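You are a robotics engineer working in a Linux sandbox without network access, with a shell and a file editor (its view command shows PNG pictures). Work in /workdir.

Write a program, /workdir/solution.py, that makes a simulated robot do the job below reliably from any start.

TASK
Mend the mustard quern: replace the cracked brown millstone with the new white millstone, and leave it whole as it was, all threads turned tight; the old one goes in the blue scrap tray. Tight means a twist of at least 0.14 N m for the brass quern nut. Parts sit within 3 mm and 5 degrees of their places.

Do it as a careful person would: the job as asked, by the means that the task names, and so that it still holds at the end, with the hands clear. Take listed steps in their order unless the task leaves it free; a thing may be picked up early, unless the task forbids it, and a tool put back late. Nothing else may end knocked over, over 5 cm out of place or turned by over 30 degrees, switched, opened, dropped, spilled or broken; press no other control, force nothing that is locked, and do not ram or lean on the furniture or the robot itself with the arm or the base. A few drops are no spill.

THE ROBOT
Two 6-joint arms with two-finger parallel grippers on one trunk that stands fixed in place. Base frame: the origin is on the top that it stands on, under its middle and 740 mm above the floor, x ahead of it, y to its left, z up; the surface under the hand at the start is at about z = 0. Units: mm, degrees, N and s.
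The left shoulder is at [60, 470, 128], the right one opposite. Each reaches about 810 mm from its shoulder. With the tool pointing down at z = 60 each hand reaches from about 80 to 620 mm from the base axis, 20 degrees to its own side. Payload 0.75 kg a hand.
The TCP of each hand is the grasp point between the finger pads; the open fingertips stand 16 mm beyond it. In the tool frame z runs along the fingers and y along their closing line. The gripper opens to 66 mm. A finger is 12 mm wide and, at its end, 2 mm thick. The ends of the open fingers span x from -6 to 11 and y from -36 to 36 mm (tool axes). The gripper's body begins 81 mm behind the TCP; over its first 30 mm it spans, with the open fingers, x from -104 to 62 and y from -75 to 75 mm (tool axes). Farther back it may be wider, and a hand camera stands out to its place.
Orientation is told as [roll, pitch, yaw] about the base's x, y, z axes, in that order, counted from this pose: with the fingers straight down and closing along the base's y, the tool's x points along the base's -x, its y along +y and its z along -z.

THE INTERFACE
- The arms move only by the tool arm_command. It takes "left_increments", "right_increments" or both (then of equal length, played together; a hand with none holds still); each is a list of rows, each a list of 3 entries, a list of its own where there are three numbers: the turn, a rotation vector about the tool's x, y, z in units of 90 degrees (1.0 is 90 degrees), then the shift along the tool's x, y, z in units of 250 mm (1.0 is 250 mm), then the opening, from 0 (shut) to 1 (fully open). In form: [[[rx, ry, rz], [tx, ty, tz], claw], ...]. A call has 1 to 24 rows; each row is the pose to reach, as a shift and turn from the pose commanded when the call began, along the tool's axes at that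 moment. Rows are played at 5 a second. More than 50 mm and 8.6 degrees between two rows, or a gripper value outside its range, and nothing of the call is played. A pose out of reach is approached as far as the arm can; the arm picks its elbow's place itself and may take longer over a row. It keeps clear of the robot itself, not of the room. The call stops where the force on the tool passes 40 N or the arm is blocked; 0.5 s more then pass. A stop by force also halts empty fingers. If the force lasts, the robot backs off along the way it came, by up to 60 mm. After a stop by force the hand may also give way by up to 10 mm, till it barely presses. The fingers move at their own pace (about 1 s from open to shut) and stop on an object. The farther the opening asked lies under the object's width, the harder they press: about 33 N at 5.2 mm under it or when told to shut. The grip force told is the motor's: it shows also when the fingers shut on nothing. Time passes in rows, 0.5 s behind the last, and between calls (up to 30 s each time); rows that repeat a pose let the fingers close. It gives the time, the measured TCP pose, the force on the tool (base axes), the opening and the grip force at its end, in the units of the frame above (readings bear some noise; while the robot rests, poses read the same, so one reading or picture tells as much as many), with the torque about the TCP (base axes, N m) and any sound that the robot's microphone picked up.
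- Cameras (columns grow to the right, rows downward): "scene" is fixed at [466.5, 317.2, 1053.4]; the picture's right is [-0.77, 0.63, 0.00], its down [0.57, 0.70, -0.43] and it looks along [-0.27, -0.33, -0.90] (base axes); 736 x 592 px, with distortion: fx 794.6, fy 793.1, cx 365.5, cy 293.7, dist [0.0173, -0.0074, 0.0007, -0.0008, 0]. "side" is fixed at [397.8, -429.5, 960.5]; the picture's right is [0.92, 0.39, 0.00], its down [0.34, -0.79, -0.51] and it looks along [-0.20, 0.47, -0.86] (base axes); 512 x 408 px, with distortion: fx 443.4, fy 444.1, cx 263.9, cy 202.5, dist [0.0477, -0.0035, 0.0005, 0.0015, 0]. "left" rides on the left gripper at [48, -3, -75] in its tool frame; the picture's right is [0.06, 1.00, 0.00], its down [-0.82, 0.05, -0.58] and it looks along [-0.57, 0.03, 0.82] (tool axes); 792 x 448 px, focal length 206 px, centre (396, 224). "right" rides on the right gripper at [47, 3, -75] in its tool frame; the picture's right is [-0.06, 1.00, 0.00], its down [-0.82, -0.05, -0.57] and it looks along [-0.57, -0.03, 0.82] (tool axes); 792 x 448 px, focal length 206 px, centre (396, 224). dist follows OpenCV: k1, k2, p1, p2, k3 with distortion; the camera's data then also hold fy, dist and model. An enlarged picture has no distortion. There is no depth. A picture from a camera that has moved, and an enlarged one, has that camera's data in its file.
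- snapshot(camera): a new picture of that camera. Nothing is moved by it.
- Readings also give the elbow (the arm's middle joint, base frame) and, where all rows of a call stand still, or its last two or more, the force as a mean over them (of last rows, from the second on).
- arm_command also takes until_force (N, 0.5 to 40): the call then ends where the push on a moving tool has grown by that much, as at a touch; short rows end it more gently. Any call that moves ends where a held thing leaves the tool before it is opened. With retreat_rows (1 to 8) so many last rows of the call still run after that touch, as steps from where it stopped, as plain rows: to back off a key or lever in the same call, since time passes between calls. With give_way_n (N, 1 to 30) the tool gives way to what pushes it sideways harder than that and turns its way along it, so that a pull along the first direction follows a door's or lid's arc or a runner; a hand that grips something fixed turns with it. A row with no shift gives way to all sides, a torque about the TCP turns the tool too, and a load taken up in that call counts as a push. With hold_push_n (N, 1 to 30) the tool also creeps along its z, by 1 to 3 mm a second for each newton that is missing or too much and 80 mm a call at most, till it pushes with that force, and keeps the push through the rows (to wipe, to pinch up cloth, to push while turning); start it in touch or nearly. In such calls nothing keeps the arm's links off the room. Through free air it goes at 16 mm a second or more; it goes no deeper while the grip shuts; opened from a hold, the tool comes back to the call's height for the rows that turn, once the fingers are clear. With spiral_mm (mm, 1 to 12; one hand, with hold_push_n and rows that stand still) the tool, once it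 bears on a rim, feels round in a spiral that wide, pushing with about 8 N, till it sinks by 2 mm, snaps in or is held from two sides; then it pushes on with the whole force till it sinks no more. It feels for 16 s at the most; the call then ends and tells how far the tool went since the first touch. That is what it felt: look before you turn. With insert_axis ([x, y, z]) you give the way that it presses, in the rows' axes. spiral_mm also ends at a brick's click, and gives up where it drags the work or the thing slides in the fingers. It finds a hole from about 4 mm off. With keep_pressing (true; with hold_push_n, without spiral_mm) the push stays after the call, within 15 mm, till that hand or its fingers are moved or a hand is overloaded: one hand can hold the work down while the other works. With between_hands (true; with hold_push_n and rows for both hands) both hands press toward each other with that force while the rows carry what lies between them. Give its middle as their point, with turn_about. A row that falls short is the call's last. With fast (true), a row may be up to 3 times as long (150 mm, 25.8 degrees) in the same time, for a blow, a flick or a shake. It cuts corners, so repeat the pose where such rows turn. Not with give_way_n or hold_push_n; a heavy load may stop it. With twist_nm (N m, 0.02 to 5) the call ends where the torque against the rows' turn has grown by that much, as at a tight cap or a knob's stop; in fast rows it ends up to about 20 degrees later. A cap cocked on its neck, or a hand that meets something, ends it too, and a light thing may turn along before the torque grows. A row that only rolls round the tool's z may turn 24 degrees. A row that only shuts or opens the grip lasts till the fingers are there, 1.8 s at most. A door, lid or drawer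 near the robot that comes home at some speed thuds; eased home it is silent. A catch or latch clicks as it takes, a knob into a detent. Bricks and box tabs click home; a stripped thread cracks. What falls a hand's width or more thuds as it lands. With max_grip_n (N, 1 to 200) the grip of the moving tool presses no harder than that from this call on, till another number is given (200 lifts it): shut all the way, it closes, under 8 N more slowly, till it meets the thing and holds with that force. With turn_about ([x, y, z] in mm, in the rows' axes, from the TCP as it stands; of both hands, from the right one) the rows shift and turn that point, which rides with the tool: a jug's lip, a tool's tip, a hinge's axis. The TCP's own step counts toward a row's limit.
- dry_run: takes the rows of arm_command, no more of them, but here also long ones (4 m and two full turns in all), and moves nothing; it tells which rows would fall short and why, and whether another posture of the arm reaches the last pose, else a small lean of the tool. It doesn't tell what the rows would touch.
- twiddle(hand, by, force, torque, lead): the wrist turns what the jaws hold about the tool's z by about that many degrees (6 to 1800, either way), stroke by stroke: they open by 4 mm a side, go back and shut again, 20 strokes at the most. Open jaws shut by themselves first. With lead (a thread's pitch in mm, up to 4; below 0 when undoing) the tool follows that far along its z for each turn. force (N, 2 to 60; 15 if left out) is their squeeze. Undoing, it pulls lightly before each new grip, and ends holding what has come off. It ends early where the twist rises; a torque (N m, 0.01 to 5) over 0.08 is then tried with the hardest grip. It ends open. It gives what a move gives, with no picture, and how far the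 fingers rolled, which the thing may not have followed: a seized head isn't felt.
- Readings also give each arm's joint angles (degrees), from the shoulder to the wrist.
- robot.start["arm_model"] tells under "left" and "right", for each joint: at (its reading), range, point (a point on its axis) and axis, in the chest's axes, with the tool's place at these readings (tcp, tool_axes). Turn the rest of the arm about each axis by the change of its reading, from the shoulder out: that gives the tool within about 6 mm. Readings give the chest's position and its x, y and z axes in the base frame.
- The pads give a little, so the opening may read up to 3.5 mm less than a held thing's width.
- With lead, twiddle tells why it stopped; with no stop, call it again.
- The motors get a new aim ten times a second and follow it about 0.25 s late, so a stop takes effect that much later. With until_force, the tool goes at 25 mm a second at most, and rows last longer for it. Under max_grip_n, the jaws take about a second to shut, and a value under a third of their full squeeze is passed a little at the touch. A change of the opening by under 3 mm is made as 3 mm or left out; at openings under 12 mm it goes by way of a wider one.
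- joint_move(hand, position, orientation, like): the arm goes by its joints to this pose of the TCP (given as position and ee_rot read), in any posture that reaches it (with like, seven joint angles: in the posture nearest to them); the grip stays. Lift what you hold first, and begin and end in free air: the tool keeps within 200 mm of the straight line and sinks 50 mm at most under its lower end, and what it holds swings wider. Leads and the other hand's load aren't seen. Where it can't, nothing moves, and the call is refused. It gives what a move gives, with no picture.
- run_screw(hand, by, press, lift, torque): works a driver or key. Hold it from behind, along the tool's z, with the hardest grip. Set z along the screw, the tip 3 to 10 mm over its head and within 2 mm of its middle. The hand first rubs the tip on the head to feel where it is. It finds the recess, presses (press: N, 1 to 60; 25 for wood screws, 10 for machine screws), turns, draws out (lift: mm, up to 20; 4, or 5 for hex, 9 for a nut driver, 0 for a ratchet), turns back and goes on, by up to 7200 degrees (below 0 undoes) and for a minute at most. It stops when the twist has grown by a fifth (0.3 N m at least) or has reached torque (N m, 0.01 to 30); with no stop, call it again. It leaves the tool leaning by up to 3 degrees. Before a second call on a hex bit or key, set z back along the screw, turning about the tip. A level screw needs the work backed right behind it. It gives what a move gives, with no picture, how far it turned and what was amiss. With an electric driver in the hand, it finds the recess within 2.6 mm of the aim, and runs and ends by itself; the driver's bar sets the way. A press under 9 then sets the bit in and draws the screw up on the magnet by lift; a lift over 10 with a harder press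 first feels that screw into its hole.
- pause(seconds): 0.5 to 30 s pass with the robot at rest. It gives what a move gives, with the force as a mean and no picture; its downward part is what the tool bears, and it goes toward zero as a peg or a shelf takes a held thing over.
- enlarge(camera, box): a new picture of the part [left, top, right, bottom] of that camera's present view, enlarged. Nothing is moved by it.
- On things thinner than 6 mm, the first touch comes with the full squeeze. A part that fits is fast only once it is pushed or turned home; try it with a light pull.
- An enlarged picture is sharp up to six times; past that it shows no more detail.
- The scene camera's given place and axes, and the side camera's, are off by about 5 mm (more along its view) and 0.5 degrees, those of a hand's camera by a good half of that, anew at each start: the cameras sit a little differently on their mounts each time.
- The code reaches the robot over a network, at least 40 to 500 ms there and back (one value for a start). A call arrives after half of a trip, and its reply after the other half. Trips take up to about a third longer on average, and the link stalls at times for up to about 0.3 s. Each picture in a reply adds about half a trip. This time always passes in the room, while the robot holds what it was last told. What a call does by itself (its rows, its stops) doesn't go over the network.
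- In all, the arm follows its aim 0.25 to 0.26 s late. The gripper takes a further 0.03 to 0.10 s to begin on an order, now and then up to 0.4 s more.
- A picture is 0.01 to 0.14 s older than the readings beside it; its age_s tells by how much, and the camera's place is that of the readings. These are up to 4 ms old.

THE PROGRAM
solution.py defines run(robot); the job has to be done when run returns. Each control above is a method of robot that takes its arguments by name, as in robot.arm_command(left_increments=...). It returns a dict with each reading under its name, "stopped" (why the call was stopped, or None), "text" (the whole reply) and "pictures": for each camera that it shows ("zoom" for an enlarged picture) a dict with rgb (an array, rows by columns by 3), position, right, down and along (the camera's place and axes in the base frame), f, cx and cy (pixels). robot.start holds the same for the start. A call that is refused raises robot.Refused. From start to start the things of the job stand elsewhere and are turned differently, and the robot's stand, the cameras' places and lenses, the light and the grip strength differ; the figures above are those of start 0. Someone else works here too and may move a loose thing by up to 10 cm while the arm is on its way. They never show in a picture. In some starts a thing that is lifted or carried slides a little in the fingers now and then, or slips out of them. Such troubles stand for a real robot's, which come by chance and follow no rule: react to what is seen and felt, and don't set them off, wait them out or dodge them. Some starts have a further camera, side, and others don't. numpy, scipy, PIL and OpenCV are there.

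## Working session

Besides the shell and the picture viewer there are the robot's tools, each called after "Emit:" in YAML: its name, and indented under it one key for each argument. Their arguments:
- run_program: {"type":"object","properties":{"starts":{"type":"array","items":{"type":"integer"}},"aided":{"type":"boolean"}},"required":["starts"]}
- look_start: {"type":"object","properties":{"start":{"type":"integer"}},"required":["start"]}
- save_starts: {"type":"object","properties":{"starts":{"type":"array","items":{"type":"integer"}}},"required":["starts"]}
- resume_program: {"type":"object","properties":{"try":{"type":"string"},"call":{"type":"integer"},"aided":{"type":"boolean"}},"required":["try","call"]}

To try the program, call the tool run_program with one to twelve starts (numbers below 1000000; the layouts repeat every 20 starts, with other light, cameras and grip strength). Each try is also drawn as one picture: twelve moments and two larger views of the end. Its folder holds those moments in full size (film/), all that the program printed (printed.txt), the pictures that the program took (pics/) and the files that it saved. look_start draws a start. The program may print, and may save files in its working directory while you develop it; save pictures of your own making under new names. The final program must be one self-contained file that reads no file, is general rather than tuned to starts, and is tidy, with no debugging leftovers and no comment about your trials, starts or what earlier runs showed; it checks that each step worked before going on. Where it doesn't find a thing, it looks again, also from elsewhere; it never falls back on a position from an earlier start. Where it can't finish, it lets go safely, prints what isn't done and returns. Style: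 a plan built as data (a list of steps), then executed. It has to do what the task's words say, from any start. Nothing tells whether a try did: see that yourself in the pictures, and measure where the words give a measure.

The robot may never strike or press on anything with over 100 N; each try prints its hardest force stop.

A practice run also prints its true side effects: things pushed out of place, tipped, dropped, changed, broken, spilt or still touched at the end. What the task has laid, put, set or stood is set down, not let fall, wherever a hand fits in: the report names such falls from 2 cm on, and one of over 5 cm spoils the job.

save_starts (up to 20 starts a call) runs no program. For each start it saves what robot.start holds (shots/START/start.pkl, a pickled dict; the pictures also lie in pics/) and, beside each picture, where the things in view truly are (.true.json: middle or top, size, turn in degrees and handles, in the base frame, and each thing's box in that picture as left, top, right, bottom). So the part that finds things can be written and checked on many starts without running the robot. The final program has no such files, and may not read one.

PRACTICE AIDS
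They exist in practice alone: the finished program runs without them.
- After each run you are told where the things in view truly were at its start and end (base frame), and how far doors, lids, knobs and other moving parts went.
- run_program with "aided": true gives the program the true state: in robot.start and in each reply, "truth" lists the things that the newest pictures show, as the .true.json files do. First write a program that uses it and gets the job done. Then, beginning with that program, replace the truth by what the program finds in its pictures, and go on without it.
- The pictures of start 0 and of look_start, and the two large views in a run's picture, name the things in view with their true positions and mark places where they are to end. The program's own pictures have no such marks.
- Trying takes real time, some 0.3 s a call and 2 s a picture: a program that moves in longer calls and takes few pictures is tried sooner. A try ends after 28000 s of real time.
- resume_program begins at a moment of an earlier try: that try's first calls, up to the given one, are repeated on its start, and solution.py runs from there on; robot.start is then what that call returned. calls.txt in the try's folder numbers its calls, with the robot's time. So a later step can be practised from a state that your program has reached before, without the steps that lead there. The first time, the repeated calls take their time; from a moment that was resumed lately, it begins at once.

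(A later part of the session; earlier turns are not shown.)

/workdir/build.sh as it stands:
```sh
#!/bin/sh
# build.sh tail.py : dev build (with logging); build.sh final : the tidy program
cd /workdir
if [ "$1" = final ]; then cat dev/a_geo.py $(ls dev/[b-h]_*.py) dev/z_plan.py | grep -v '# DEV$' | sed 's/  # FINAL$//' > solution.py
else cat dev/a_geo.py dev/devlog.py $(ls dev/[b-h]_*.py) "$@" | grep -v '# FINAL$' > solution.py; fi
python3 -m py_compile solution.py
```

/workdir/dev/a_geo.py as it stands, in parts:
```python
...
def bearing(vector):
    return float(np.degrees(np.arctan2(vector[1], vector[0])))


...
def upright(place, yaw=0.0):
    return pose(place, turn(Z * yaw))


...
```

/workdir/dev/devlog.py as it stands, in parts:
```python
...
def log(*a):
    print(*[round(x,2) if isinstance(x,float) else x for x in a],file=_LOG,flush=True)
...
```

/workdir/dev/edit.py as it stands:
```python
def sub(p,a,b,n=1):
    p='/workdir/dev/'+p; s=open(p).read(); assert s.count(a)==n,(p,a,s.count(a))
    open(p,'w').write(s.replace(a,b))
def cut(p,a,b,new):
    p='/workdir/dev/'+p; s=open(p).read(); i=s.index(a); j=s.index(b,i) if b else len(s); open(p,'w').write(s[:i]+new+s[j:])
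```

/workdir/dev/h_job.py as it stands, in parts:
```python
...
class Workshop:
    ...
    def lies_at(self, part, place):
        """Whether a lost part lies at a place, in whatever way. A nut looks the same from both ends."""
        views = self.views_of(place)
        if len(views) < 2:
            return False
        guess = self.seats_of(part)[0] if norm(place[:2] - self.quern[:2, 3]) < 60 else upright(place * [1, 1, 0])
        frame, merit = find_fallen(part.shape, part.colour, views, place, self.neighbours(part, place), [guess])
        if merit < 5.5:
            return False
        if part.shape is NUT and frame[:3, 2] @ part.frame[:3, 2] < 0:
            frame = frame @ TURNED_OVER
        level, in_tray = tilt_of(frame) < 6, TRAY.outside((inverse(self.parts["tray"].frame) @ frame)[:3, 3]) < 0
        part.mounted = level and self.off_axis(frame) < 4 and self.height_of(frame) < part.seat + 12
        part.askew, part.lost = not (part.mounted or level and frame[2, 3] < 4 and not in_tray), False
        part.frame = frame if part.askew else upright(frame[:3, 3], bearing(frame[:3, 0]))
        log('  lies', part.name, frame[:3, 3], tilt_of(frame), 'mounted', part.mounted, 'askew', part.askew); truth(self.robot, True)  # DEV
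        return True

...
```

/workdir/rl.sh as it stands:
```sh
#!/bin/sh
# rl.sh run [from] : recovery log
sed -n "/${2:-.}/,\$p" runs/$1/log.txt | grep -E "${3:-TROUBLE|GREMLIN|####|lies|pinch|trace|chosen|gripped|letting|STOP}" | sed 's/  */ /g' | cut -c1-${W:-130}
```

```bash
cd /workdir; ls runs/052_start318/pics | grep png | tr '\n' ' '; cat mont.py
```

```text
000_left.png 000_right.png 000_scene.png 000_side.png 004_scene.png 005_zoom.png 006_zoom.png 007_zoom.png 008_zoom.png 011_right.png 015_right.png 019_right.png 023_right.png 026_right.png 093_right.png 094_zoom.png 095_scene.png 100_right.png 101_zoom.png 102_right.png 108_right.png 112_right.png 115_right.png 118_right.png 122_right.png 123_scene.png 125_right.png 126_right.png 132_right.png 135_right.png 138_right.png 140_right.png 144_right.png 145_scene.png 148_right.png 149_right.png 155_right.png 157_right.png 160_right.png 162_right.png 165_right.png 168_right.png 169_scene.png 171_right.png 172_right.png 173_scene.png 178_right.png 183_left.png 185_left.png 187_left.png 190_left.png 193_left.png 196_left.png 202_scene.png 203_scene.png 204_zoom.png 207_left.png 209_left.png 212_left.png 214_left.png 218_left.png 221_left.png 224_left.png 227_left.png 233_scene.png 234_scene.png 235_zoom.png 238_left.png 240_left.png 243_left.png 245_left.png 249_scene.png 250_zoom.png 252_right.png 254_right.png 256_right.png 258_right.png 262_scene.png 263_scene.png 264_zoom.png 267_left.png 269_left.png 271_left.png 273_left.png 276_scene.png 277_zoom.png 279_right.png 281_right.png 283_right.png 285_right.png 289_scene.png 290_scene.png 291_zoom.png 294_left.png 297_left.png 299_left.png 301_left.png 304_scene.png 305_zoom.png 307_right.png 309_right.png 311_right.png 313_right.png 317_scene.png 318_scene.png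 319_zoom.png 322_left.png 324_left.png 326_left.png 328_left.png 331_scene.png 332_zoom.png 334_right.png 336_right.png 338_right.png 340_right.png 344_scene.png 345_scene.png 346_zoom.png 348_right.png 350_right.png 352_right.png 354_right.png 358_scene.png 359_scene.png 360_zoom.png 362_right.png 364_right.png 366_right.png 368_right.png 372_scene.png 373_scene.png 374_zoom.png 376_right.png 378_right.png 380_right.png 382_right.png 385_scene.png 386_scene.png 387_zoom.png 389_right.png 391_right.png 393_right.png 395_right.png import sys,cv2,numpy as np
# usage: mont.py out cols width files...
out,cols,w=sys.argv[1],int(sys.argv[2]),int(sys.argv[3])
ims=[]
for f in sys.argv[4:]:
    im=cv2.imread(f); im=cv2.resize(im,(w,int(im.shape[0]*w/im.shape[1])),interpolation=cv2.INTER_AREA if w<im.shape[1] else cv2.INTER_CUBIC)
    cv2.putText(im,f.split('/')[-1][:-4],(3,14),0,0.5,(0,255,255),1)
    ims.append(im)
while len(ims)%cols: ims.append(ims[0]*0)
rows=[]
for i in range(0,len(ims),cols):
    h=max(x.shape[0] for x in ims[i:i+cols])
    rows.append(np.hstack([np.pad(x,((0,h-x.shape[0]),(0,0),(0,0))) for x in ims[i:i+cols]]))
cv2.imwrite(out,np.vstack(rows))
```

```bash
cd /workdir/runs/052_start318/pics; python3 ../../../mont.py /tmp/o.png 4 480 173_scene.png 185_left.png 193_left.png 196_left.png 202_scene.png 204_zoom.png 209_left.png 218_left.png 221_left.png 224_left.png 227_left.png 233_scene.png 235_zoom.png 238_left.png 249_scene.png 250_zoom.png
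```

```text
(no output)
```

View /tmp/o.png

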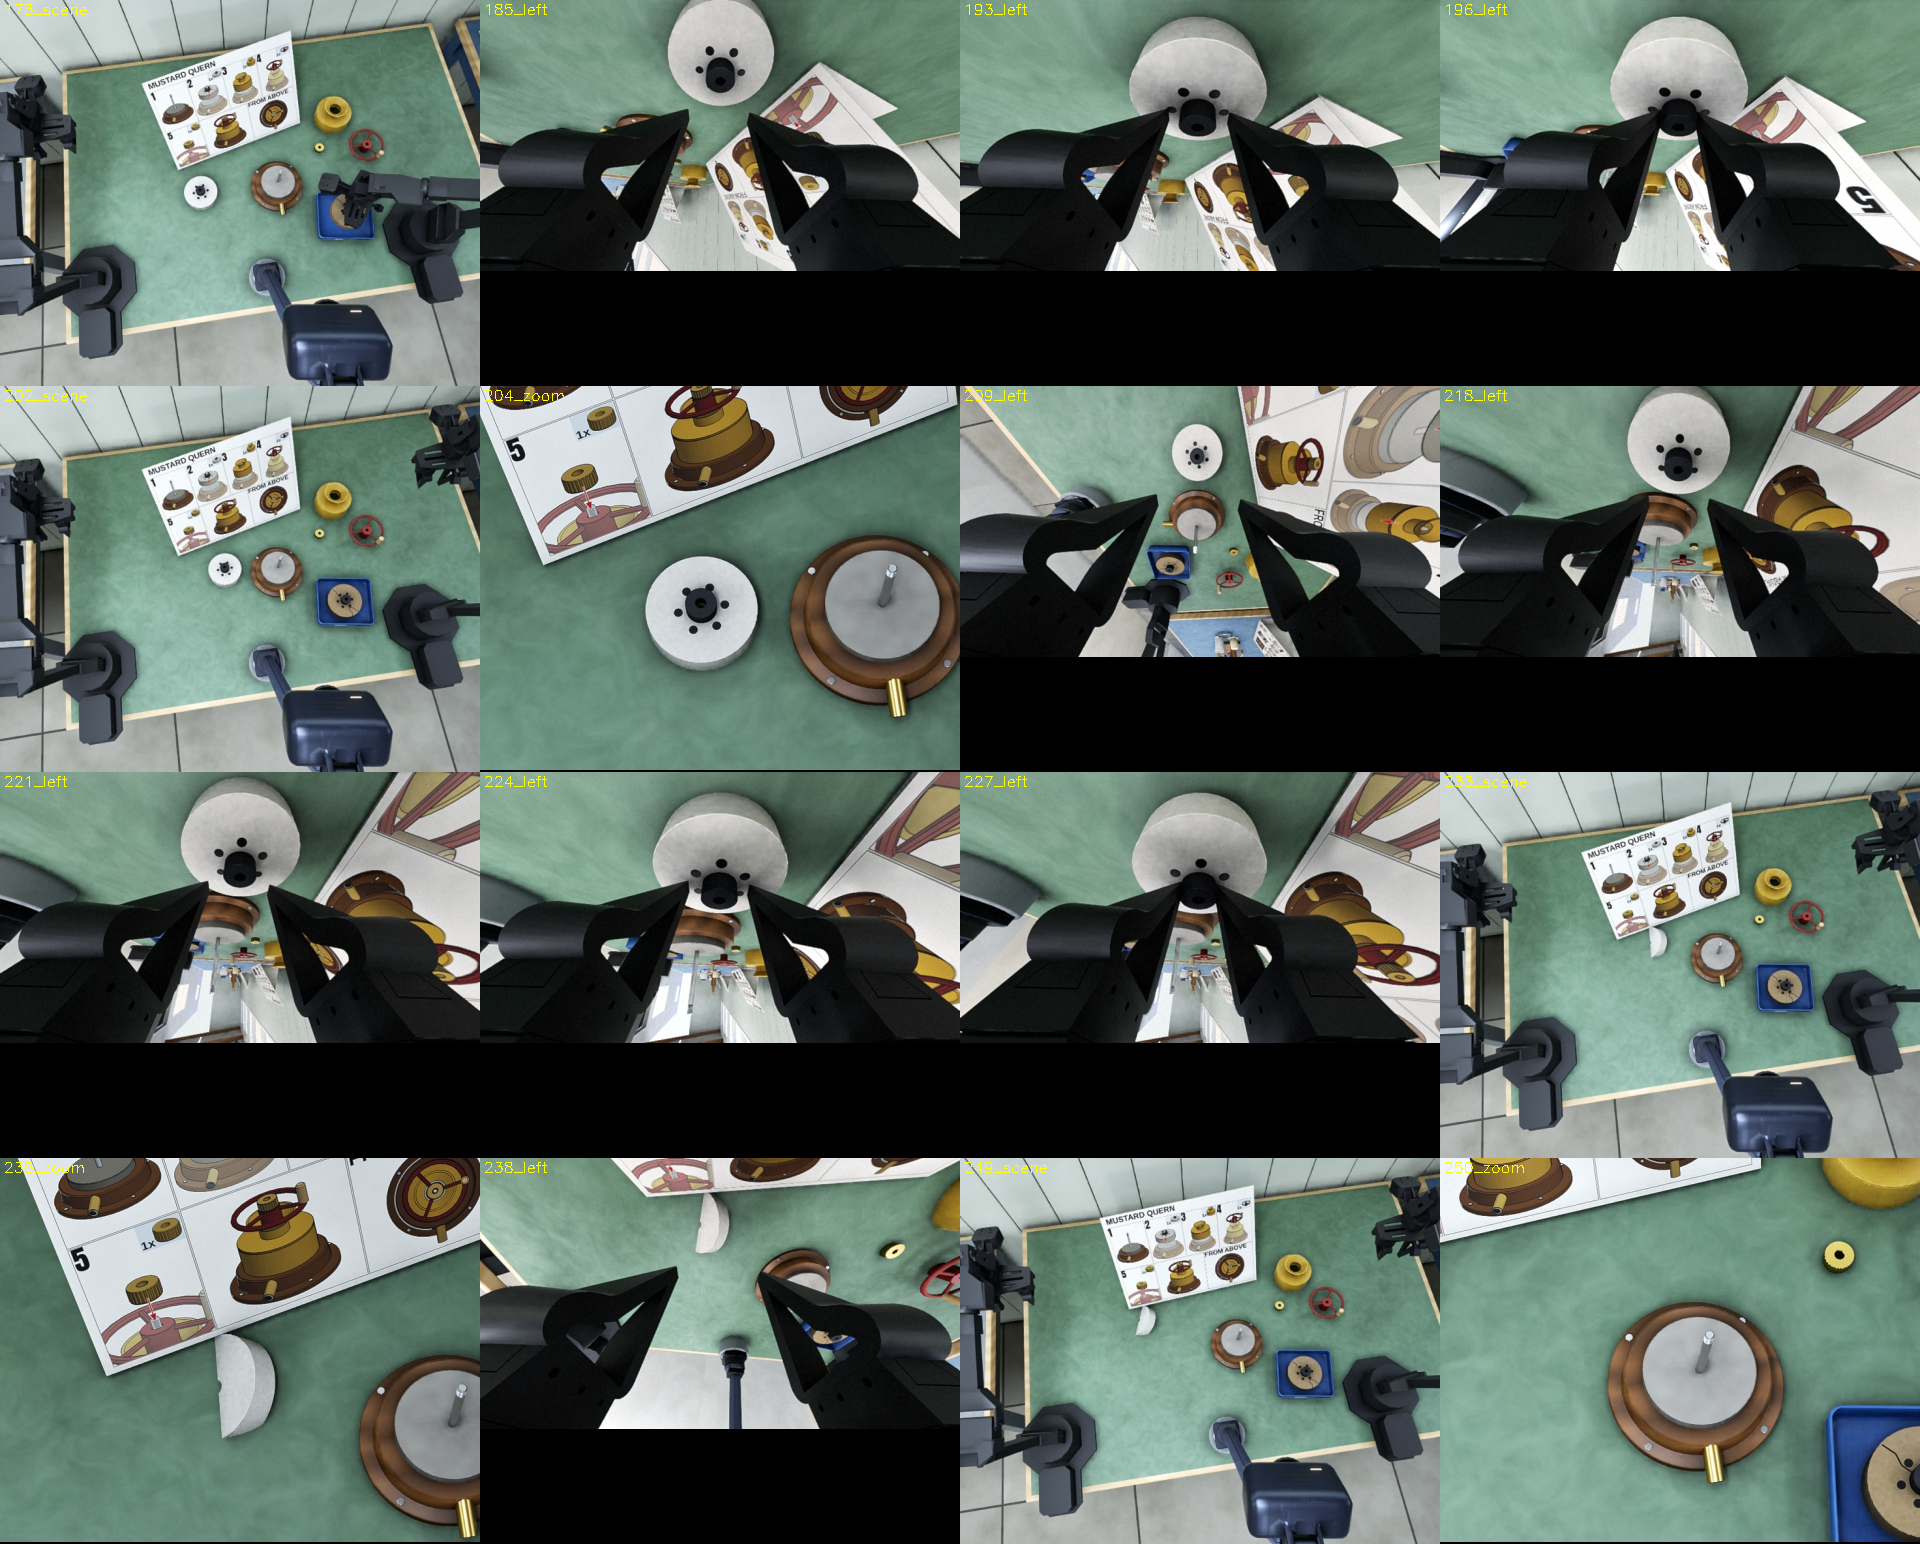

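```bash
cd /workdir/runs/052_start320/pics; ls | grep png | tr '\n' ' '; python3 ../../../mont.py /tmp/o.png 4 420 $(ls *_scene.png)
```

```text
000_left.png 000_right.png 000_scene.png 000_side.png 004_scene.png 005_zoom.png 006_zoom.png 007_zoom.png 008_zoom.png 011_right.png 015_right.png 019_right.png 023_right.png 026_right.png 092_right.png 093_zoom.png 094_scene.png 098_right.png 099_zoom.png 100_right.png 106_right.png 108_right.png 111_right.png 113_right.png 116_right.png 117_scene.png 119_right.png 120_right.png 126_right.png 129_right.png 131_right.png 133_right.png 137_right.png 138_scene.png 140_right.png 141_right.png 147_right.png 152_left.png 154_left.png 156_left.png 159_left.png 161_left.png 164_left.png 167_left.png 168_scene.png 170_left.png 171_left.png 172_scene.png 177_left.png 181_right.png 183_right.png 185_right.png 188_right.png 191_right.png 197_right.png 202_right.png 204_right.png 206_scene.png 207_scene.png 208_zoom.png 211_right.png 214_right.png 218_right.png 221_right.png 224_right.png 226_right.png 228_right.png 231_right.png 235_right.png 244_right.png 247_right.png 249_right.png 252_right.png 255_right.png 257_right.png 266_right.png 268_right.png 271_right.png 273_right.png 276_right.png 277_zoom.png 281_right.png 282_zoom.png 295_right.png 332_right.png 
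```

View /tmp/o.png

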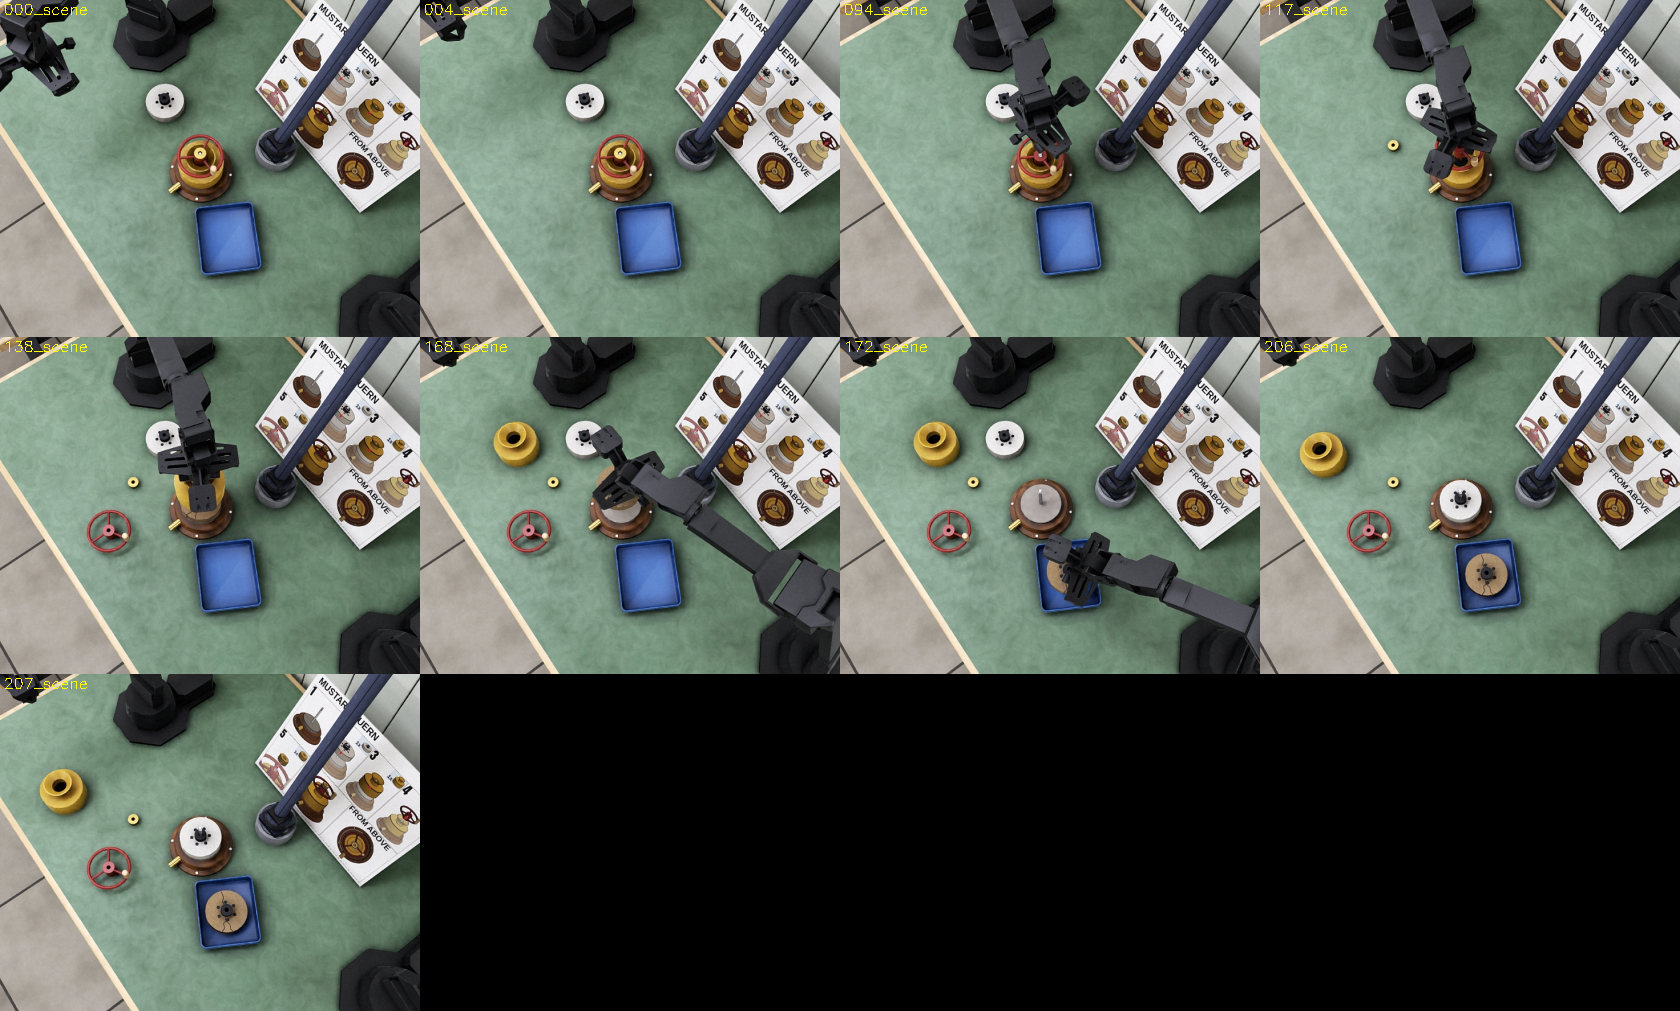

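```bash
cd /workdir; cat mv.py; python3 mv.py 'runs/0[2-5]*' 2>&1 | tail -40; cd runs/052_start320/pics; python3 ../../../mont.py /tmp/o.png 2 900 141_right.png 147_right.png 211_right.png 218_right.png 231_right.png 235_right.png
```

```text
import sys,re,glob,numpy as np
# mv.py RUNGLOB : things that moved while not being the step's part
own={'unscrew':'NUT','lay the':'NUT','take the hand w':'WHL','take the cover':'COV','put the cracked':'OLD','put the white':'NEW','put the cover':'COV','put the hand':'WHL','start the':'NUT','turn the':'NUT'}
for f in sorted(glob.glob(f'/workdir/runs/{sys.argv[1]}/log.txt')):
    last={};step='';held=False
    for l in open(f):
        if l.startswith('#####'): step=l[6:].strip();held=step.startswith(('unscrew','lay','turn'))
        if 'TRUTH' in l:
            me=next((v for k,v in own.items() if step.startswith(k)),'')
            for n,x,y,z,a,t in re.findall(r'(\w+) (-?\d+),(-?\d+),(-?\d+) y(-?\d+) t(\d+)',l):
                p=np.array([x,y,z,a,t],int)
                if n in last and np.abs(p-last[n])[:3].max()>6 and not(held and n==me): print(f[14:28],step[:26],n,last[n],p)
                last[n]=p
        if l.startswith('  in hand'): held=True
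```

View /tmp/o.png

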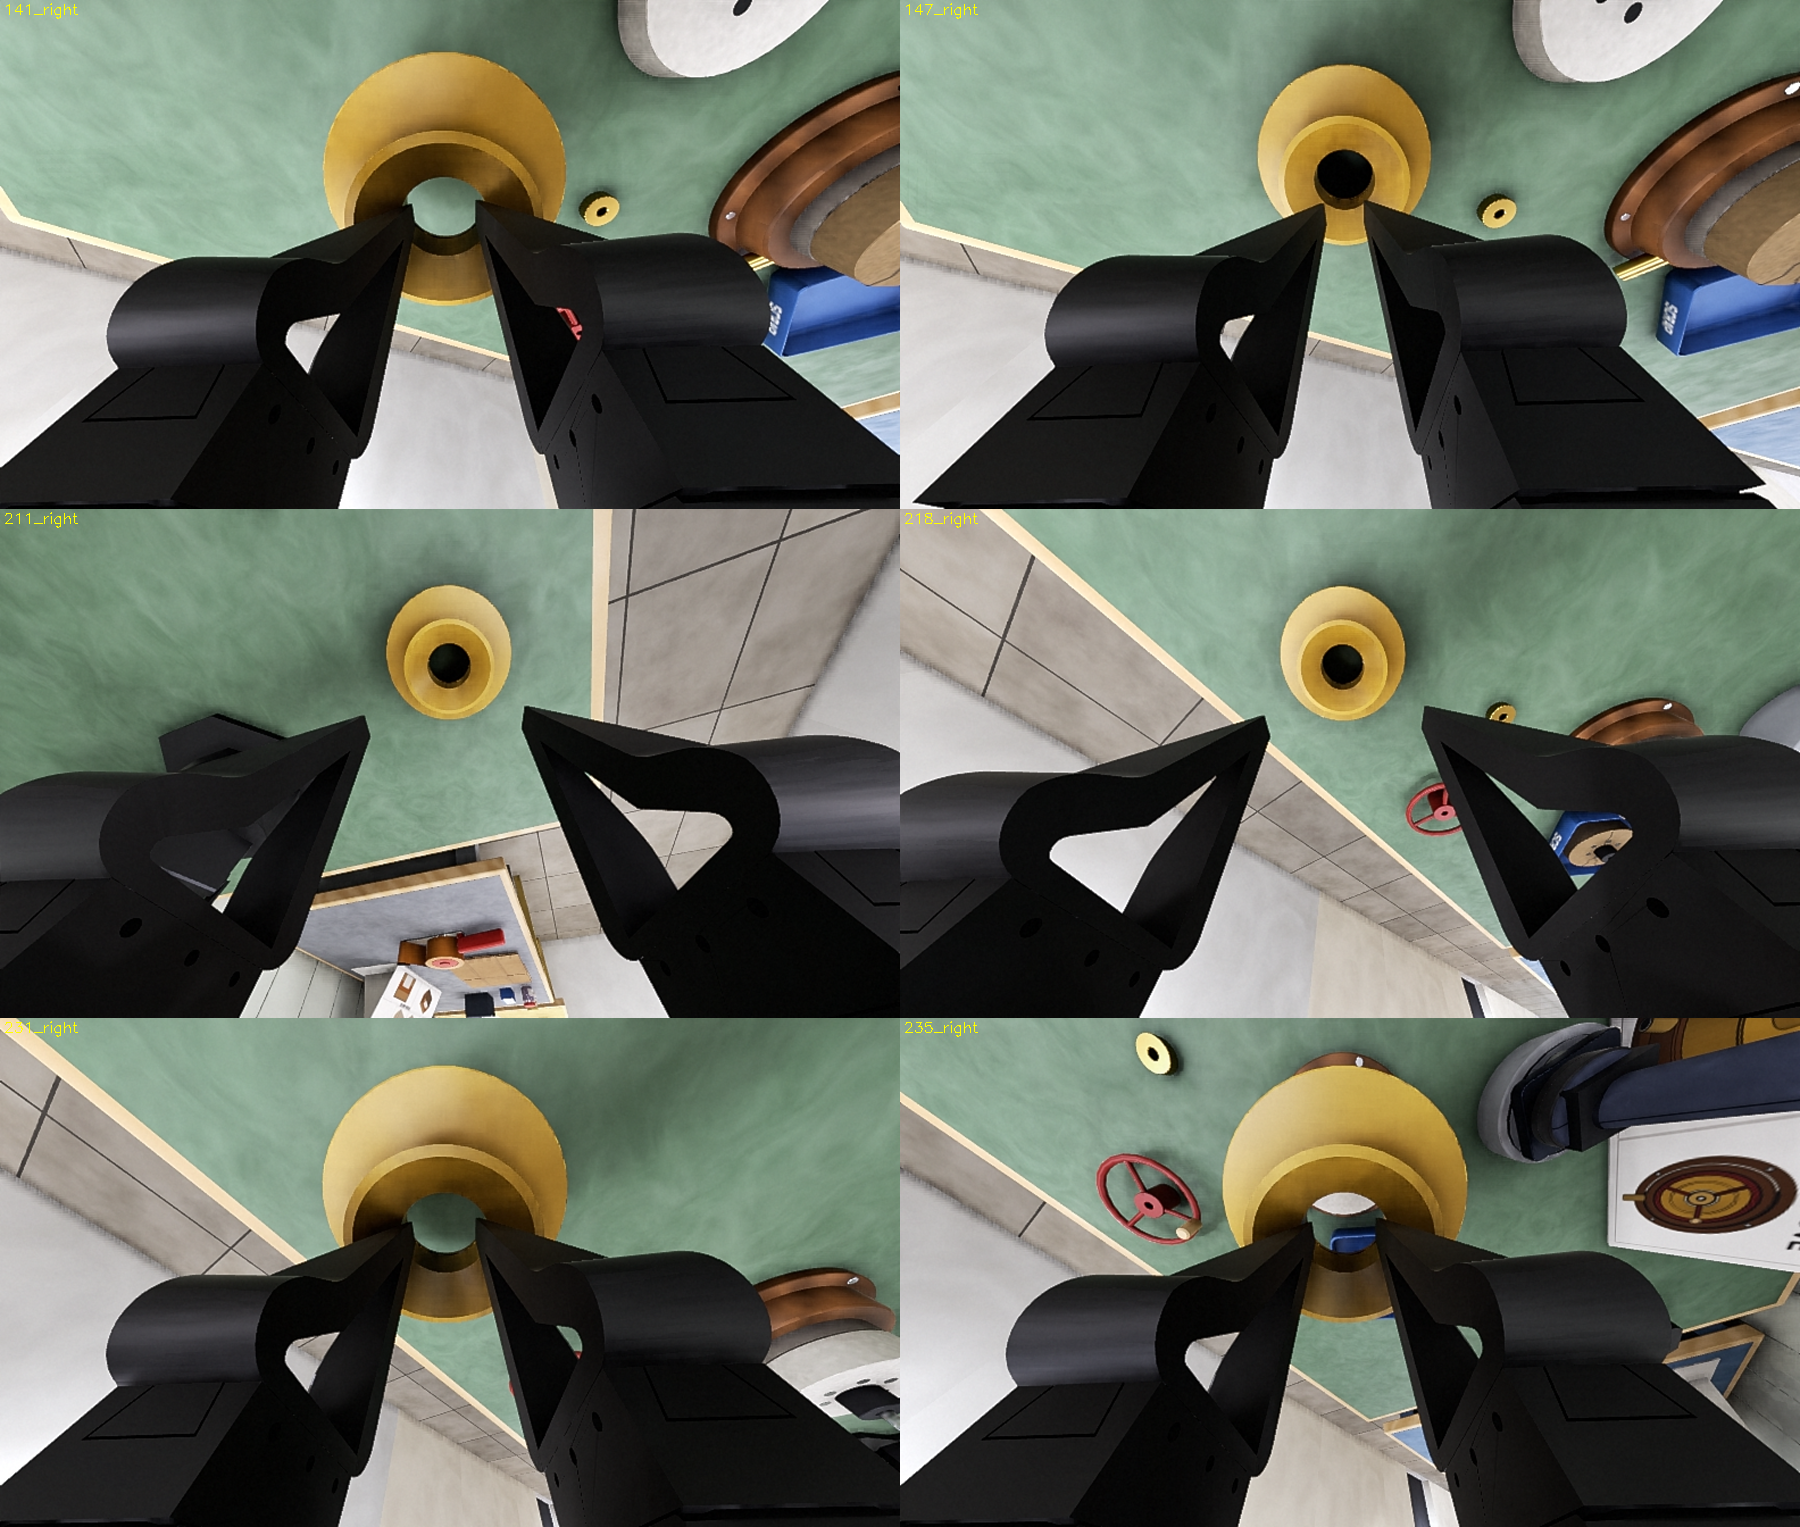

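```bash
cd /workdir; python3 mv.py '0[2-3][1-6]*' 2>&1 | tail -30; python3 mv.py '050*' | tail -20; cd runs/052_start320/pics; python3 ../../../mont.py /tmp/o.png 2 800 202_right.png 204_right.png 224_right.png 226_right.png
```

```text
026_start12/lo put the hand wheel back WHL [ 10 242  32  90   0] [-53 306  32  91   0]
026_start16/lo put the white millstone on NEW [ 102 -261   21  -50    0] [ 110 -174   21  -51    0]
026_start25/lo put the white millstone on NEW [   7 -184   21  152    0] [ -25 -275   21  148    0]
026_start27/lo put the hand wheel back WHL [ 324 -118   32  119    0] [ 260 -156   32  121    0]
031_start8/log start the nut on its threa NUT [117 188  13 135  90] [116 187  22 135  90]
031_start8/log start the nut on its threa NUT [115 187  23 153  40] [116 188  16 153  40]
031_start8/log start the nut on its threa NUT [116 188  16 153  40] [123 191   7 146   0]
032_start8/log start the nut on its threa NUT [117 188  13 135  90] [117 190  21 136  90]
032_start8/log start the nut on its threa NUT [120 189  24 120 140] [118 189  16 119 140]
032_start8/log start the nut on its threa NUT [118 189  16 119 140] [114 184   7 114 180]
033_start8/log start the nut on its threa NUT [117 188  13 135  90] [117 186  24 137  90]
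033_start8/log start the nut on its threa NUT [118 188  25 119 140] [117 190  16 119 140]
033_start8/log start the nut on its threa NUT [117 190  16 119 140] [113 184   7 114 180]
035_start8/log put the hand wheel back WHL [-18 230  35 175  25] [-11 244  32 177   0]
036_start13/lo put the cover back COV [ -25 -226   38  180    0] [ -59 -277   38  180    0]
036_start18/lo put the cover back COV [ 284 -397   38 -120    0] [ 303 -345   38 -120    0]
036_start35/lo put the white millstone on NEW [249 217  21  61   0] [263 134  21  61   0]
036_start40/lo put the cover back COV [ -38 -293   38  120    0] [  63 -289   38  119    0]
036_start46/lo put the white millstone on NEW [ 126 -197   21   79    0] [ 167 -131   21   80    0]
036_start51/lo put the white millstone on NEW [212 221  21 -50   0] [275 194  21 -44   0]
036_start59/lo put the cover back COV [406 316  38 -60   0] [401 259  38 -60   0]
050_start300/l put the hand wheel back WHL [ -16 -278   32  151    0] [  72 -268   34  141   36]
050_start301/l put the white millstone on NEW [349 152  21 -33   0] [322 198  21 -34   0]
050_start306/l put the hand wheel back WHL [ 297 -146   32  121    0] [ 301 -137   34  135   36]
050_start306/l put the hand wheel back WHL [ 301 -137   34  135   36] [234 -96  34 123  37]
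```

View /tmp/o.png

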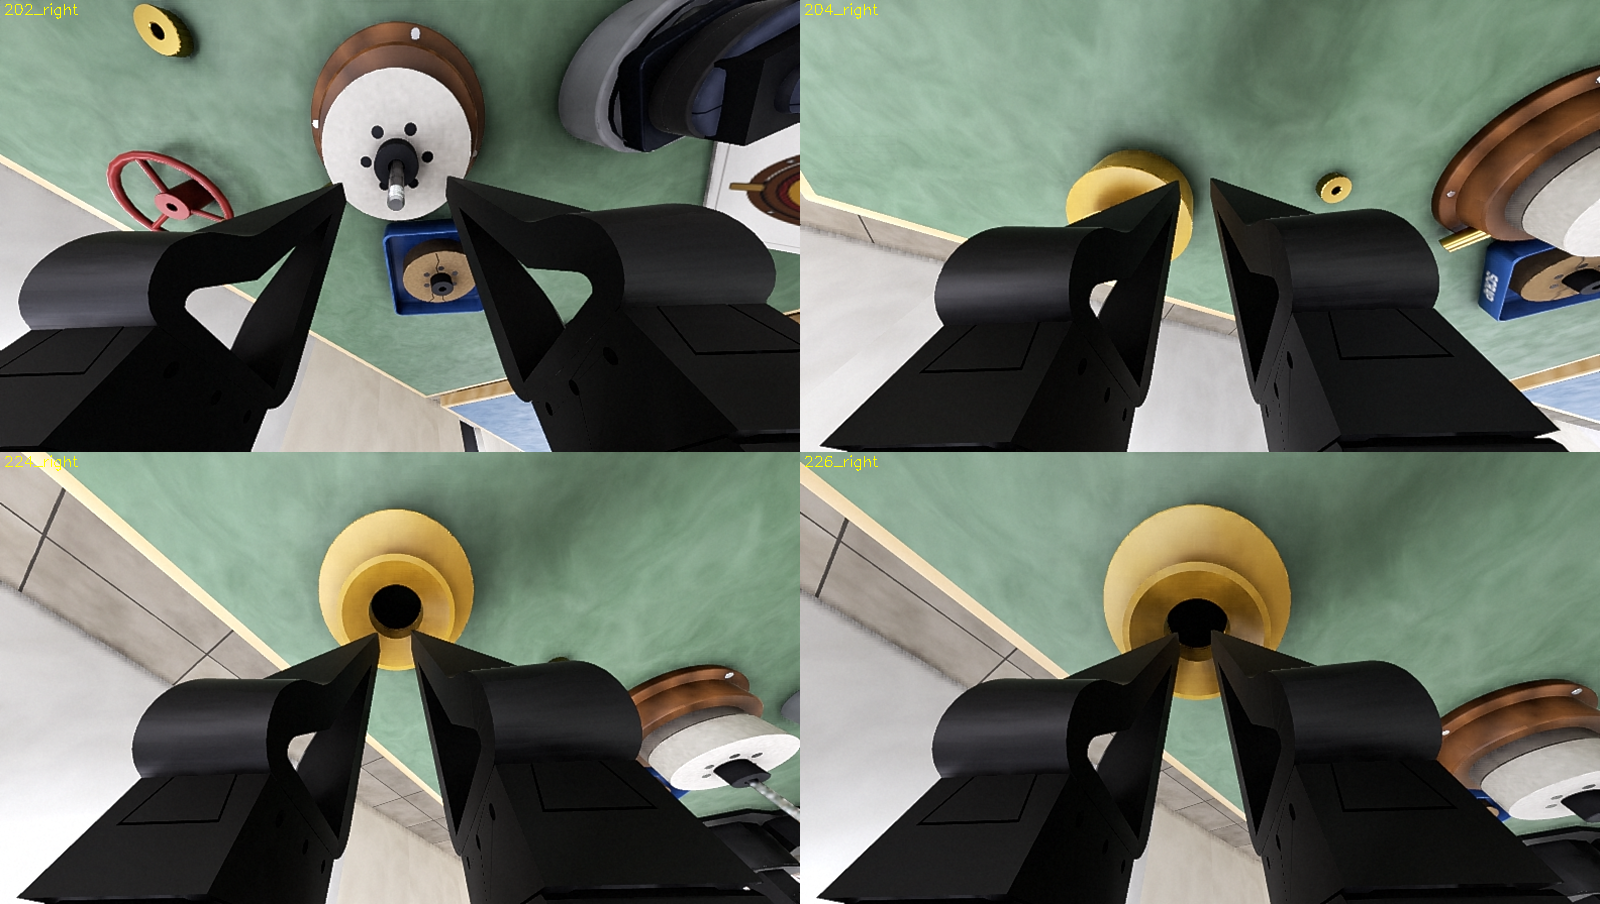

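```bash
cd /workdir; cat > /tmp/e.py <<'EOF'
exec(open('/workdir/dev/edit.py').read())
sub('h_job.py', "part.frame = frame if part.askew else upright(frame[:3, 3], bearing(frame[:3, 0]))\n        log('  lies'",
 "part.frame = frame if part.askew else upright(frame[:3, 3], bearing(frame[:3, 0]) if part.period else part.yaw)\n        log('  lies'")
EOF
python3 /tmp/e.py
cat dev/devlog.py; cat dev/env.py; ls runs/038_start122/*.pkl runs/041_start14[57]/state_c*.pkl runs/041_start151/state_c*.pkl | grep -v view; ./build.sh dev/z_plan.py
```

```text
import pickle, time
np.set_printoptions(precision=2,suppress=True,linewidth=220)
_LOG=open('log.txt','a'); _VIEWS=[]
def log(*a):
    print(*[round(x,2) if isinstance(x,float) else x for x in a],file=_LOG,flush=True)
def keep_view(v):
    _VIEWS.append(1)
    pickle.dump(dict(png=cv2.imencode('.png',v.rgb.astype(np.uint8))[1],frame=v.frame,focal=v.focal,centre=v.centre,dist=v.dist,clear=cv2.imencode('.png',v.clear.astype(np.uint8))[1]),open('view%03d.pkl'%len(_VIEWS),'wb'))
    log('  view',len(_VIEWS))
import os, io
class Counted:
    def __init__(s,robot,n=0): s.__dict__.update(_r=robot,n=n,start=robot.start,Refused=robot.Refused,last=None)
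    def __getattr__(s,name):
        f=getattr(s._r,name)
        def g(**k):
            s.n+=1; s.last=f(**k); return s.last
        return g
def _named():
    return {k:v for k,v in globals().items() if (isinstance(v,type) and v.__module__==__name__) or (k.isupper() and type(v).__module__==__name__) or (callable(v) and getattr(v,'__module__',0)==__name__)}
def save_state(obj,robot,tag):
    ids={id(v):k for k,v in _named().items()}; ids[id(robot)]='@robot'
    class P(pickle.Pickler):
        def persistent_id(s,o):
            if isinstance(o,np.ndarray) and o.shape==(920,1240,3): return '@points'
            if isinstance(o,np.ndarray) and o.shape==(920,1240):
                import hashlib; h='map_'+hashlib.md5(o.tobytes()).hexdigest()[:8]+'.npy'
                if not os.path.exists(h): np.save(h,o.astype(np.float16))
                return '@'+h
            return ids.get(id(o))
        def reducer_override(s,o):
            if isinstance(o,View):
                d={k:v for k,v in o.__dict__.items() if k!='maps'}; d['rgb']=o.rgb.astype(np.uint8); d['clear']=o.clear.astype(np.uint8)
                return _unview,(d,)
            return NotImplemented
    P(open(f'state_{tag}.pkl','wb')).dump((robot.n,len(_VIEWS),obj)); log('== STATE',tag,'call',robot.n)
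def _unview(d):
    v=View.__new__(View); v.__dict__.update(d); v.rgb=v.rgb.astype(np.float32); v.clear=v.clear.astype(np.float32); return v
def load_state(path,robot):
    class U(pickle.Unpickler):
        def persistent_load(s,k):
            if k=='@robot': return robot
            if k=='@points': return TableMap().points
            if k.startswith('@map'): return np.load(os.path.join(os.path.dirname(path),k[1:])).astype(np.float32)
            return globals()[k]
    n,v,obj=U(open(path,'rb')).load()
    if robot is not None: robot.n=n
    return obj
def resumed(robot):
    if robot.start.get('time_s',1)>0:
        st=load_state([l for l in open('/workdir/dev/resume.txt').read().split() if l.split('start')[-1].split('/')[0].split('_')[0]==os.getcwd().split('start')[-1].split('_')[0]][-1],robot)
        for k,p in make_parts().items():
            o=st[0].parts[k];o.__dict__={**o.__dict__,**{a:b for a,b in p.__dict__.items() if a not in ('frame','lost','askew','mounted','has_fallen') or a not in o.__dict__}}
            if o.__dict__.pop('dropped',0): o.lost=True
        upgrade(st[0])
        return st
def truth(robot,fresh=False,only=''):
    r=robot.snapshot(camera='scene') if fresh or 'truth' not in (robot.last or {}) else robot.last
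    log('  TRUTH',*['%s %d,%d,%d y%d t%d |'%({'new':'NEW','yel':'COV','red':'WHL','bra':'NUT','cra':'OLD'}.get(t['name'][:3],t['name']),*t['centre'],t['yaw'],t['tilt']) for t in r.get('truth',[]) if 'centre' in t and 'leaf' not in t['name'] and 'tray' not in t['name'] and (not only or any(o in t['name'] for o in only.split()))])
def tell(a,t):
    r=a.reply;s=a.side;log(t,r['time_s'],'tool',a.tool[:3,3],'w',a.width,r[s+'_gripper_force'],'F',a.force,r[s+'_ft_torque'],r['stopped'] or '',*[l for l in r['text'].split('\n') if not l.startswith(('left_','right_','chest','time')) and 'joints allow' not in l])
def zoom_at(robot,sc,p,half=75):
    c=sc.project(p);h=half*sc.scale_at(p)
    v=View(robot.enlarge(camera='scene',box=[max(0,int(c[0]-h*1.24)),max(0,int(c[1]-h)),min(736,int(c[0]+h*1.24)),min(592,int(c[1]+h))])['pictures']['zoom']);keep_view(v);return v
def held_truth(a):
    if not a.part: return
    key={'brass nut':'bra','hand wheel':'red','cover':'yel','cracked millstone':'cra','white millstone':'new'}[a.part.name]
    for t in a.reply.get('truth',[]):
        if t['name'].startswith(key):
            f=a.tool@a.in_hand; c=carry(f,Z*a.part.shape.height/2)
            log('    held',a.reply['time_s'],'z %.0f'%f[2,3],'true-est',(np.array(t['centre'])-c).round(0),'tilt',t['tilt'],'%.0f'%tilt_of(f),'w',a.width)
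def keep_joints(a,rows,push,learn):
    import json
    tool,pts,axes=a.chain.solve(a.angles);lev=tool[:3,3]-pts
    json.dump(dict(side=a.side,t=a.reply['time_s'],goal=list(rows[-1]),first=list(rows[0]),got=list(a.angles),bias=list(a.bias),band=list(a.band),push=list(push),learn=bool(learn),adrift=a.adrift,part=a.part.name if a.part else '',m=list((lev[:,0]*axes[:,1]-lev[:,1]*axes[:,0])/300),F=list(a.force),z=tool[2,3]),f:=open('joints.txt','a'));f.write('\n');f.close()
TIPPED=ON_RIM=[]
def wheel_rightings(): pass
def nut_rightings(): pass
def upgrade(shop):
    shop.__dict__.setdefault('bad_spots',[]); shop.__dict__.setdefault('false_starts',0)
    if not hasattr(shop.table,'bare'): shop.table.bare=shop.table.weight.copy()
    if WHEEL in shop.yaws: shop.quern=upright(shop.quern[:3,3],shop.yaws[WHEEL])
    for a in shop.arms: a.__dict__.setdefault('span',a.part.width if a.part else 0)
def freshen(shop):
    for k,p in make_parts().items():
        o=shop.parts[k];o.__dict__={**o.__dict__,**{a:b for a,b in p.__dict__.items() if a not in ('frame','lost','askew','mounted','has_fallen') or a not in o.__dict__}}
    upgrade(shop)
import os,sys,glob
os.chdir('/tmp')
for f in ['a_geo','devlog']+[os.path.basename(p)[:-3] for p in sorted(glob.glob('/workdir/dev/[b-h]_*.py'))]+['viz']: exec(compile(open(f'/workdir/dev/{f}.py').read(),f,'exec'))
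def log(*a): print(*[round(x,2) if isinstance(x,float) else x for x in a])
R='/workdir/runs/'
runs/038_start122/state_1.pkl
runs/038_start122/state_2.pkl
runs/038_start122/state_3.pkl
runs/038_start122/state_4.pkl
runs/038_start122/state_5.pkl
runs/038_start122/state_6.pkl
runs/038_start122/state_c144.pkl
runs/038_start122/state_seen.pkl
runs/041_start145/state_c255.pkl
runs/041_start147/state_c168.pkl
runs/041_start151/state_c166.pkl
```

```bash
cd /workdir; printf '/workdir/runs/041_start147/state_c168.pkl\n/workdir/runs/041_start151/state_c166.pkl\n' >> dev/resume.txt; for r in 038_start122 041_start145 041_start147 041_start151; do echo $r; grep -E "TROUBLE|GREMLIN" -A2 runs/$r/log.txt | cut -c1-220 | tail -5; done
```

```text
038_start122
!!! GREMLIN [  4.54 -50.08 160.67]
  TRUTH NEW 290,202,21 y-172 t0 | COV 189,264,38 y-90 t0 | WHL -33,222,32 y-179 t0 | NUT 108,223,7 y179 t0 | OLD 260,-80,50 y-3 t90 |
!!! TROUBLE the cracked millstone slipped out of the fingers
== STATE c144 call 144
  route 0 0 (0, 0, 0) 18.0
041_start145
!!! GREMLIN [ 25.63  16.37 175.15]
  TRUTH
!!! TROUBLE the cracked millstone slipped out of the fingers
== STATE c255 call 255
  route 0 0 (0, 0, 0) 18.0
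041_start147
!!! GREMLIN [-33.53  73.57 142.77]
  TRUTH
!!! TROUBLE the cracked millstone slipped out of the fingers
== STATE c168 call 168
  route 0 0 (0, 0, 0) 18.0
041_start151
!!! GREMLIN [ -1.81 -37.11 169.08]
  TRUTH
!!! TROUBLE the cracked millstone slipped out of the fingers
== STATE c166 call 166
  route 0 0 (0, 0, 0) 18.0
```

Emit:
resume_program:
  try: "038_start122"
  call: 144
  aided: true

```text
start 122: the program ran to its end; ended at 774 s after 213 calls; force stops 0; side effects: none; picture: runs/054_start122/film.png
truly, at the start (base frame, mm): new white millstone middle [290.0, 202.0, 21.0], turned -172.0 degrees; yellow stone cover middle [218.0, 70.0, 73.0], turned -90.0 degrees; red hand wheel middle [218.0, 69.0, 122.0], turned -90.0 degrees; brass quern nut middle [218.0, 70.0, 133.0], turned -90.0 degrees; cracked brown millstone middle [218.0, 70.0, 69.0], turned -90.0 degrees; quern scrap top [185.0, -180.0, 4.0], turned -110.0 degrees; quern leaflet middle [483.0, 86.0, 133.0], turned -88.0 degrees; blue scrap tray middle [185.0, -180.0, 15.0], turned -110.0 degrees
truly, at the end (base frame, mm): new white millstone middle [219.0, 70.0, 69.0], turned -152.0 degrees; yellow stone cover middle [218.0, 69.0, 73.0], turned -90.0 degrees; red hand wheel middle [218.0, 70.0, 122.0], turned -91.0 degrees; brass quern nut middle [218.0, 70.0, 133.0], turned -20.0 degrees; cracked brown millstone middle [184.0, -178.0, 25.0], turned -28.0 degrees; quern scrap top [183.0, -185.0, 4.0], turned -109.0 degrees; blue scrap tray middle [183.0, -185.0, 15.0], turned -109.0 degrees
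The quern is mended.
```

```bash
cd /workdir; ./rl.sh 054_start122 | head -30
```

```text
##### put the cracked millstone in the scrap tray
 trace [ 270. -104. 15.]
 lies cracked millstone [ 257.23 -105.12 48.91] 90.34 mounted False askew True
 pinch 30 17 -20.57 right w 27 lean 16 rel 75 stance 11 room 39.84
gripped 355.2 tool [260. -65.27 59.9 ] w 26.5 31.0 F [-0.3 2.2 -0.3] [0.07, -0.03, -0.01] 
 spot chosen [ 420. -300. 0.] 110.18 -1.86 1.0 7.65
letting go 373.4 tool [ 417.47 -309.72 46.7 ] w 25.6 31.0 F [ 1.2 -0.6 -3.3] [0.07, 0.09, 0.07] 
 trace [ 418. -300. 15.]
 lies cracked millstone [ 419.66 -302.46 -0.3 ] 0.32 mounted False askew False
gripped 447.9 tool [ 420.5 -302.04 42.85] w 27.7 30.7 F [-0.1 0.4 -0.2] [-0.19, 0.03, 0.02] 
letting go 463.0 tool [ 182.91 -181.36 46.42] w 27.7 31.3 F [-0.2 0.9 -2.1] [-0.09, -0.18, -0.02] 
##### put the white millstone on
gripped 487.6 tool [292.36 195.26 42.97] w 26.9 30.9 F [-0.3 1.3 0.3] [0.01, -0.2, 0.05] 
letting go 517.6 tool [220.53 64.03 91.11] w 26.2 31.1 F [ 0.2 -2.3 1.9] [0.11, 0.24, 0.1] 
##### put the cover back
gripped 537.3 tool [192.39 256.75 72.22] w 25.6 0.0 F [ 0.8 -1.1 0.4] [0.1, 0.19, 0.01] 
letting go 560.2 tool [220.3 62.99 107.28] w 25.8 0.1 F [-0.7 -0.3 2.9] [0.11, -0.1, 0.0] 
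##### put the hand wheel back
gripped 578.3 tool [-29.06 221.7 34.64] w 27.7 31.3 F [-1. -1.7 0. ] [0.13, -0.02, 0.07] 
letting go 608.8 tool [217.06 67.42 124.78] w 27.5 31.1 F [-0.7 1.3 -3. ] [-0.12, -0.09, 0.0] 
##### start the nut on its thread
gripped 626.9 tool [110.4 220.41 18.78] w 25.2 31.0 F [-0.4 1.4 0.6] [0.03, 0.0, 0.05] 
##### turn the nut tight
 STOP 754.9 tool [218.28 66.61 145.18] w 25.2 30.7 F [ 0.2 -2. 0.3] [0.13, -0.01, -0.24] stopped in row 18 (left hand): the torque
##### take the hands away
```

Emit:
resume_program:
  try: "041_start145"
  call: 255
  aided: true

```text
start 145: the program ran to its end; ended at 1050 s after 264 calls; force stops 0; side effects: none; picture: runs/055_start145/film.png
truly, at the start (base frame, mm): new white millstone middle [7.0, -184.0, 21.0], turned 152.0 degrees; yellow stone cover middle [132.0, -20.0, 73.0], turned 90.0 degrees; red hand wheel middle [132.0, -19.0, 122.0], turned 90.0 degrees; brass quern nut middle [132.0, -20.0, 133.0], turned 90.0 degrees; quern scrap top [246.0, 202.0, 4.0], turned 95.0 degrees; blue scrap tray middle [246.0, 202.0, 15.0], turned 95.0 degrees
truly, at the end (base frame, mm): new white millstone middle [132.0, -20.0, 69.0], turned 149.0 degrees; yellow stone cover middle [131.0, -19.0, 73.0], turned 89.0 degrees; red hand wheel middle [131.0, -19.0, 122.0], turned 90.0 degrees; brass quern nut middle [132.0, -20.0, 133.0], turned 99.0 degrees; cracked brown millstone middle [246.0, 203.0, 25.0], turned 149.0 degrees; quern scrap top [246.0, 202.0, 4.0], turned 95.0 degrees; blue scrap tray middle [246.0, 202.0, 15.0], turned 95.0 degrees
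The quern is mended.
```

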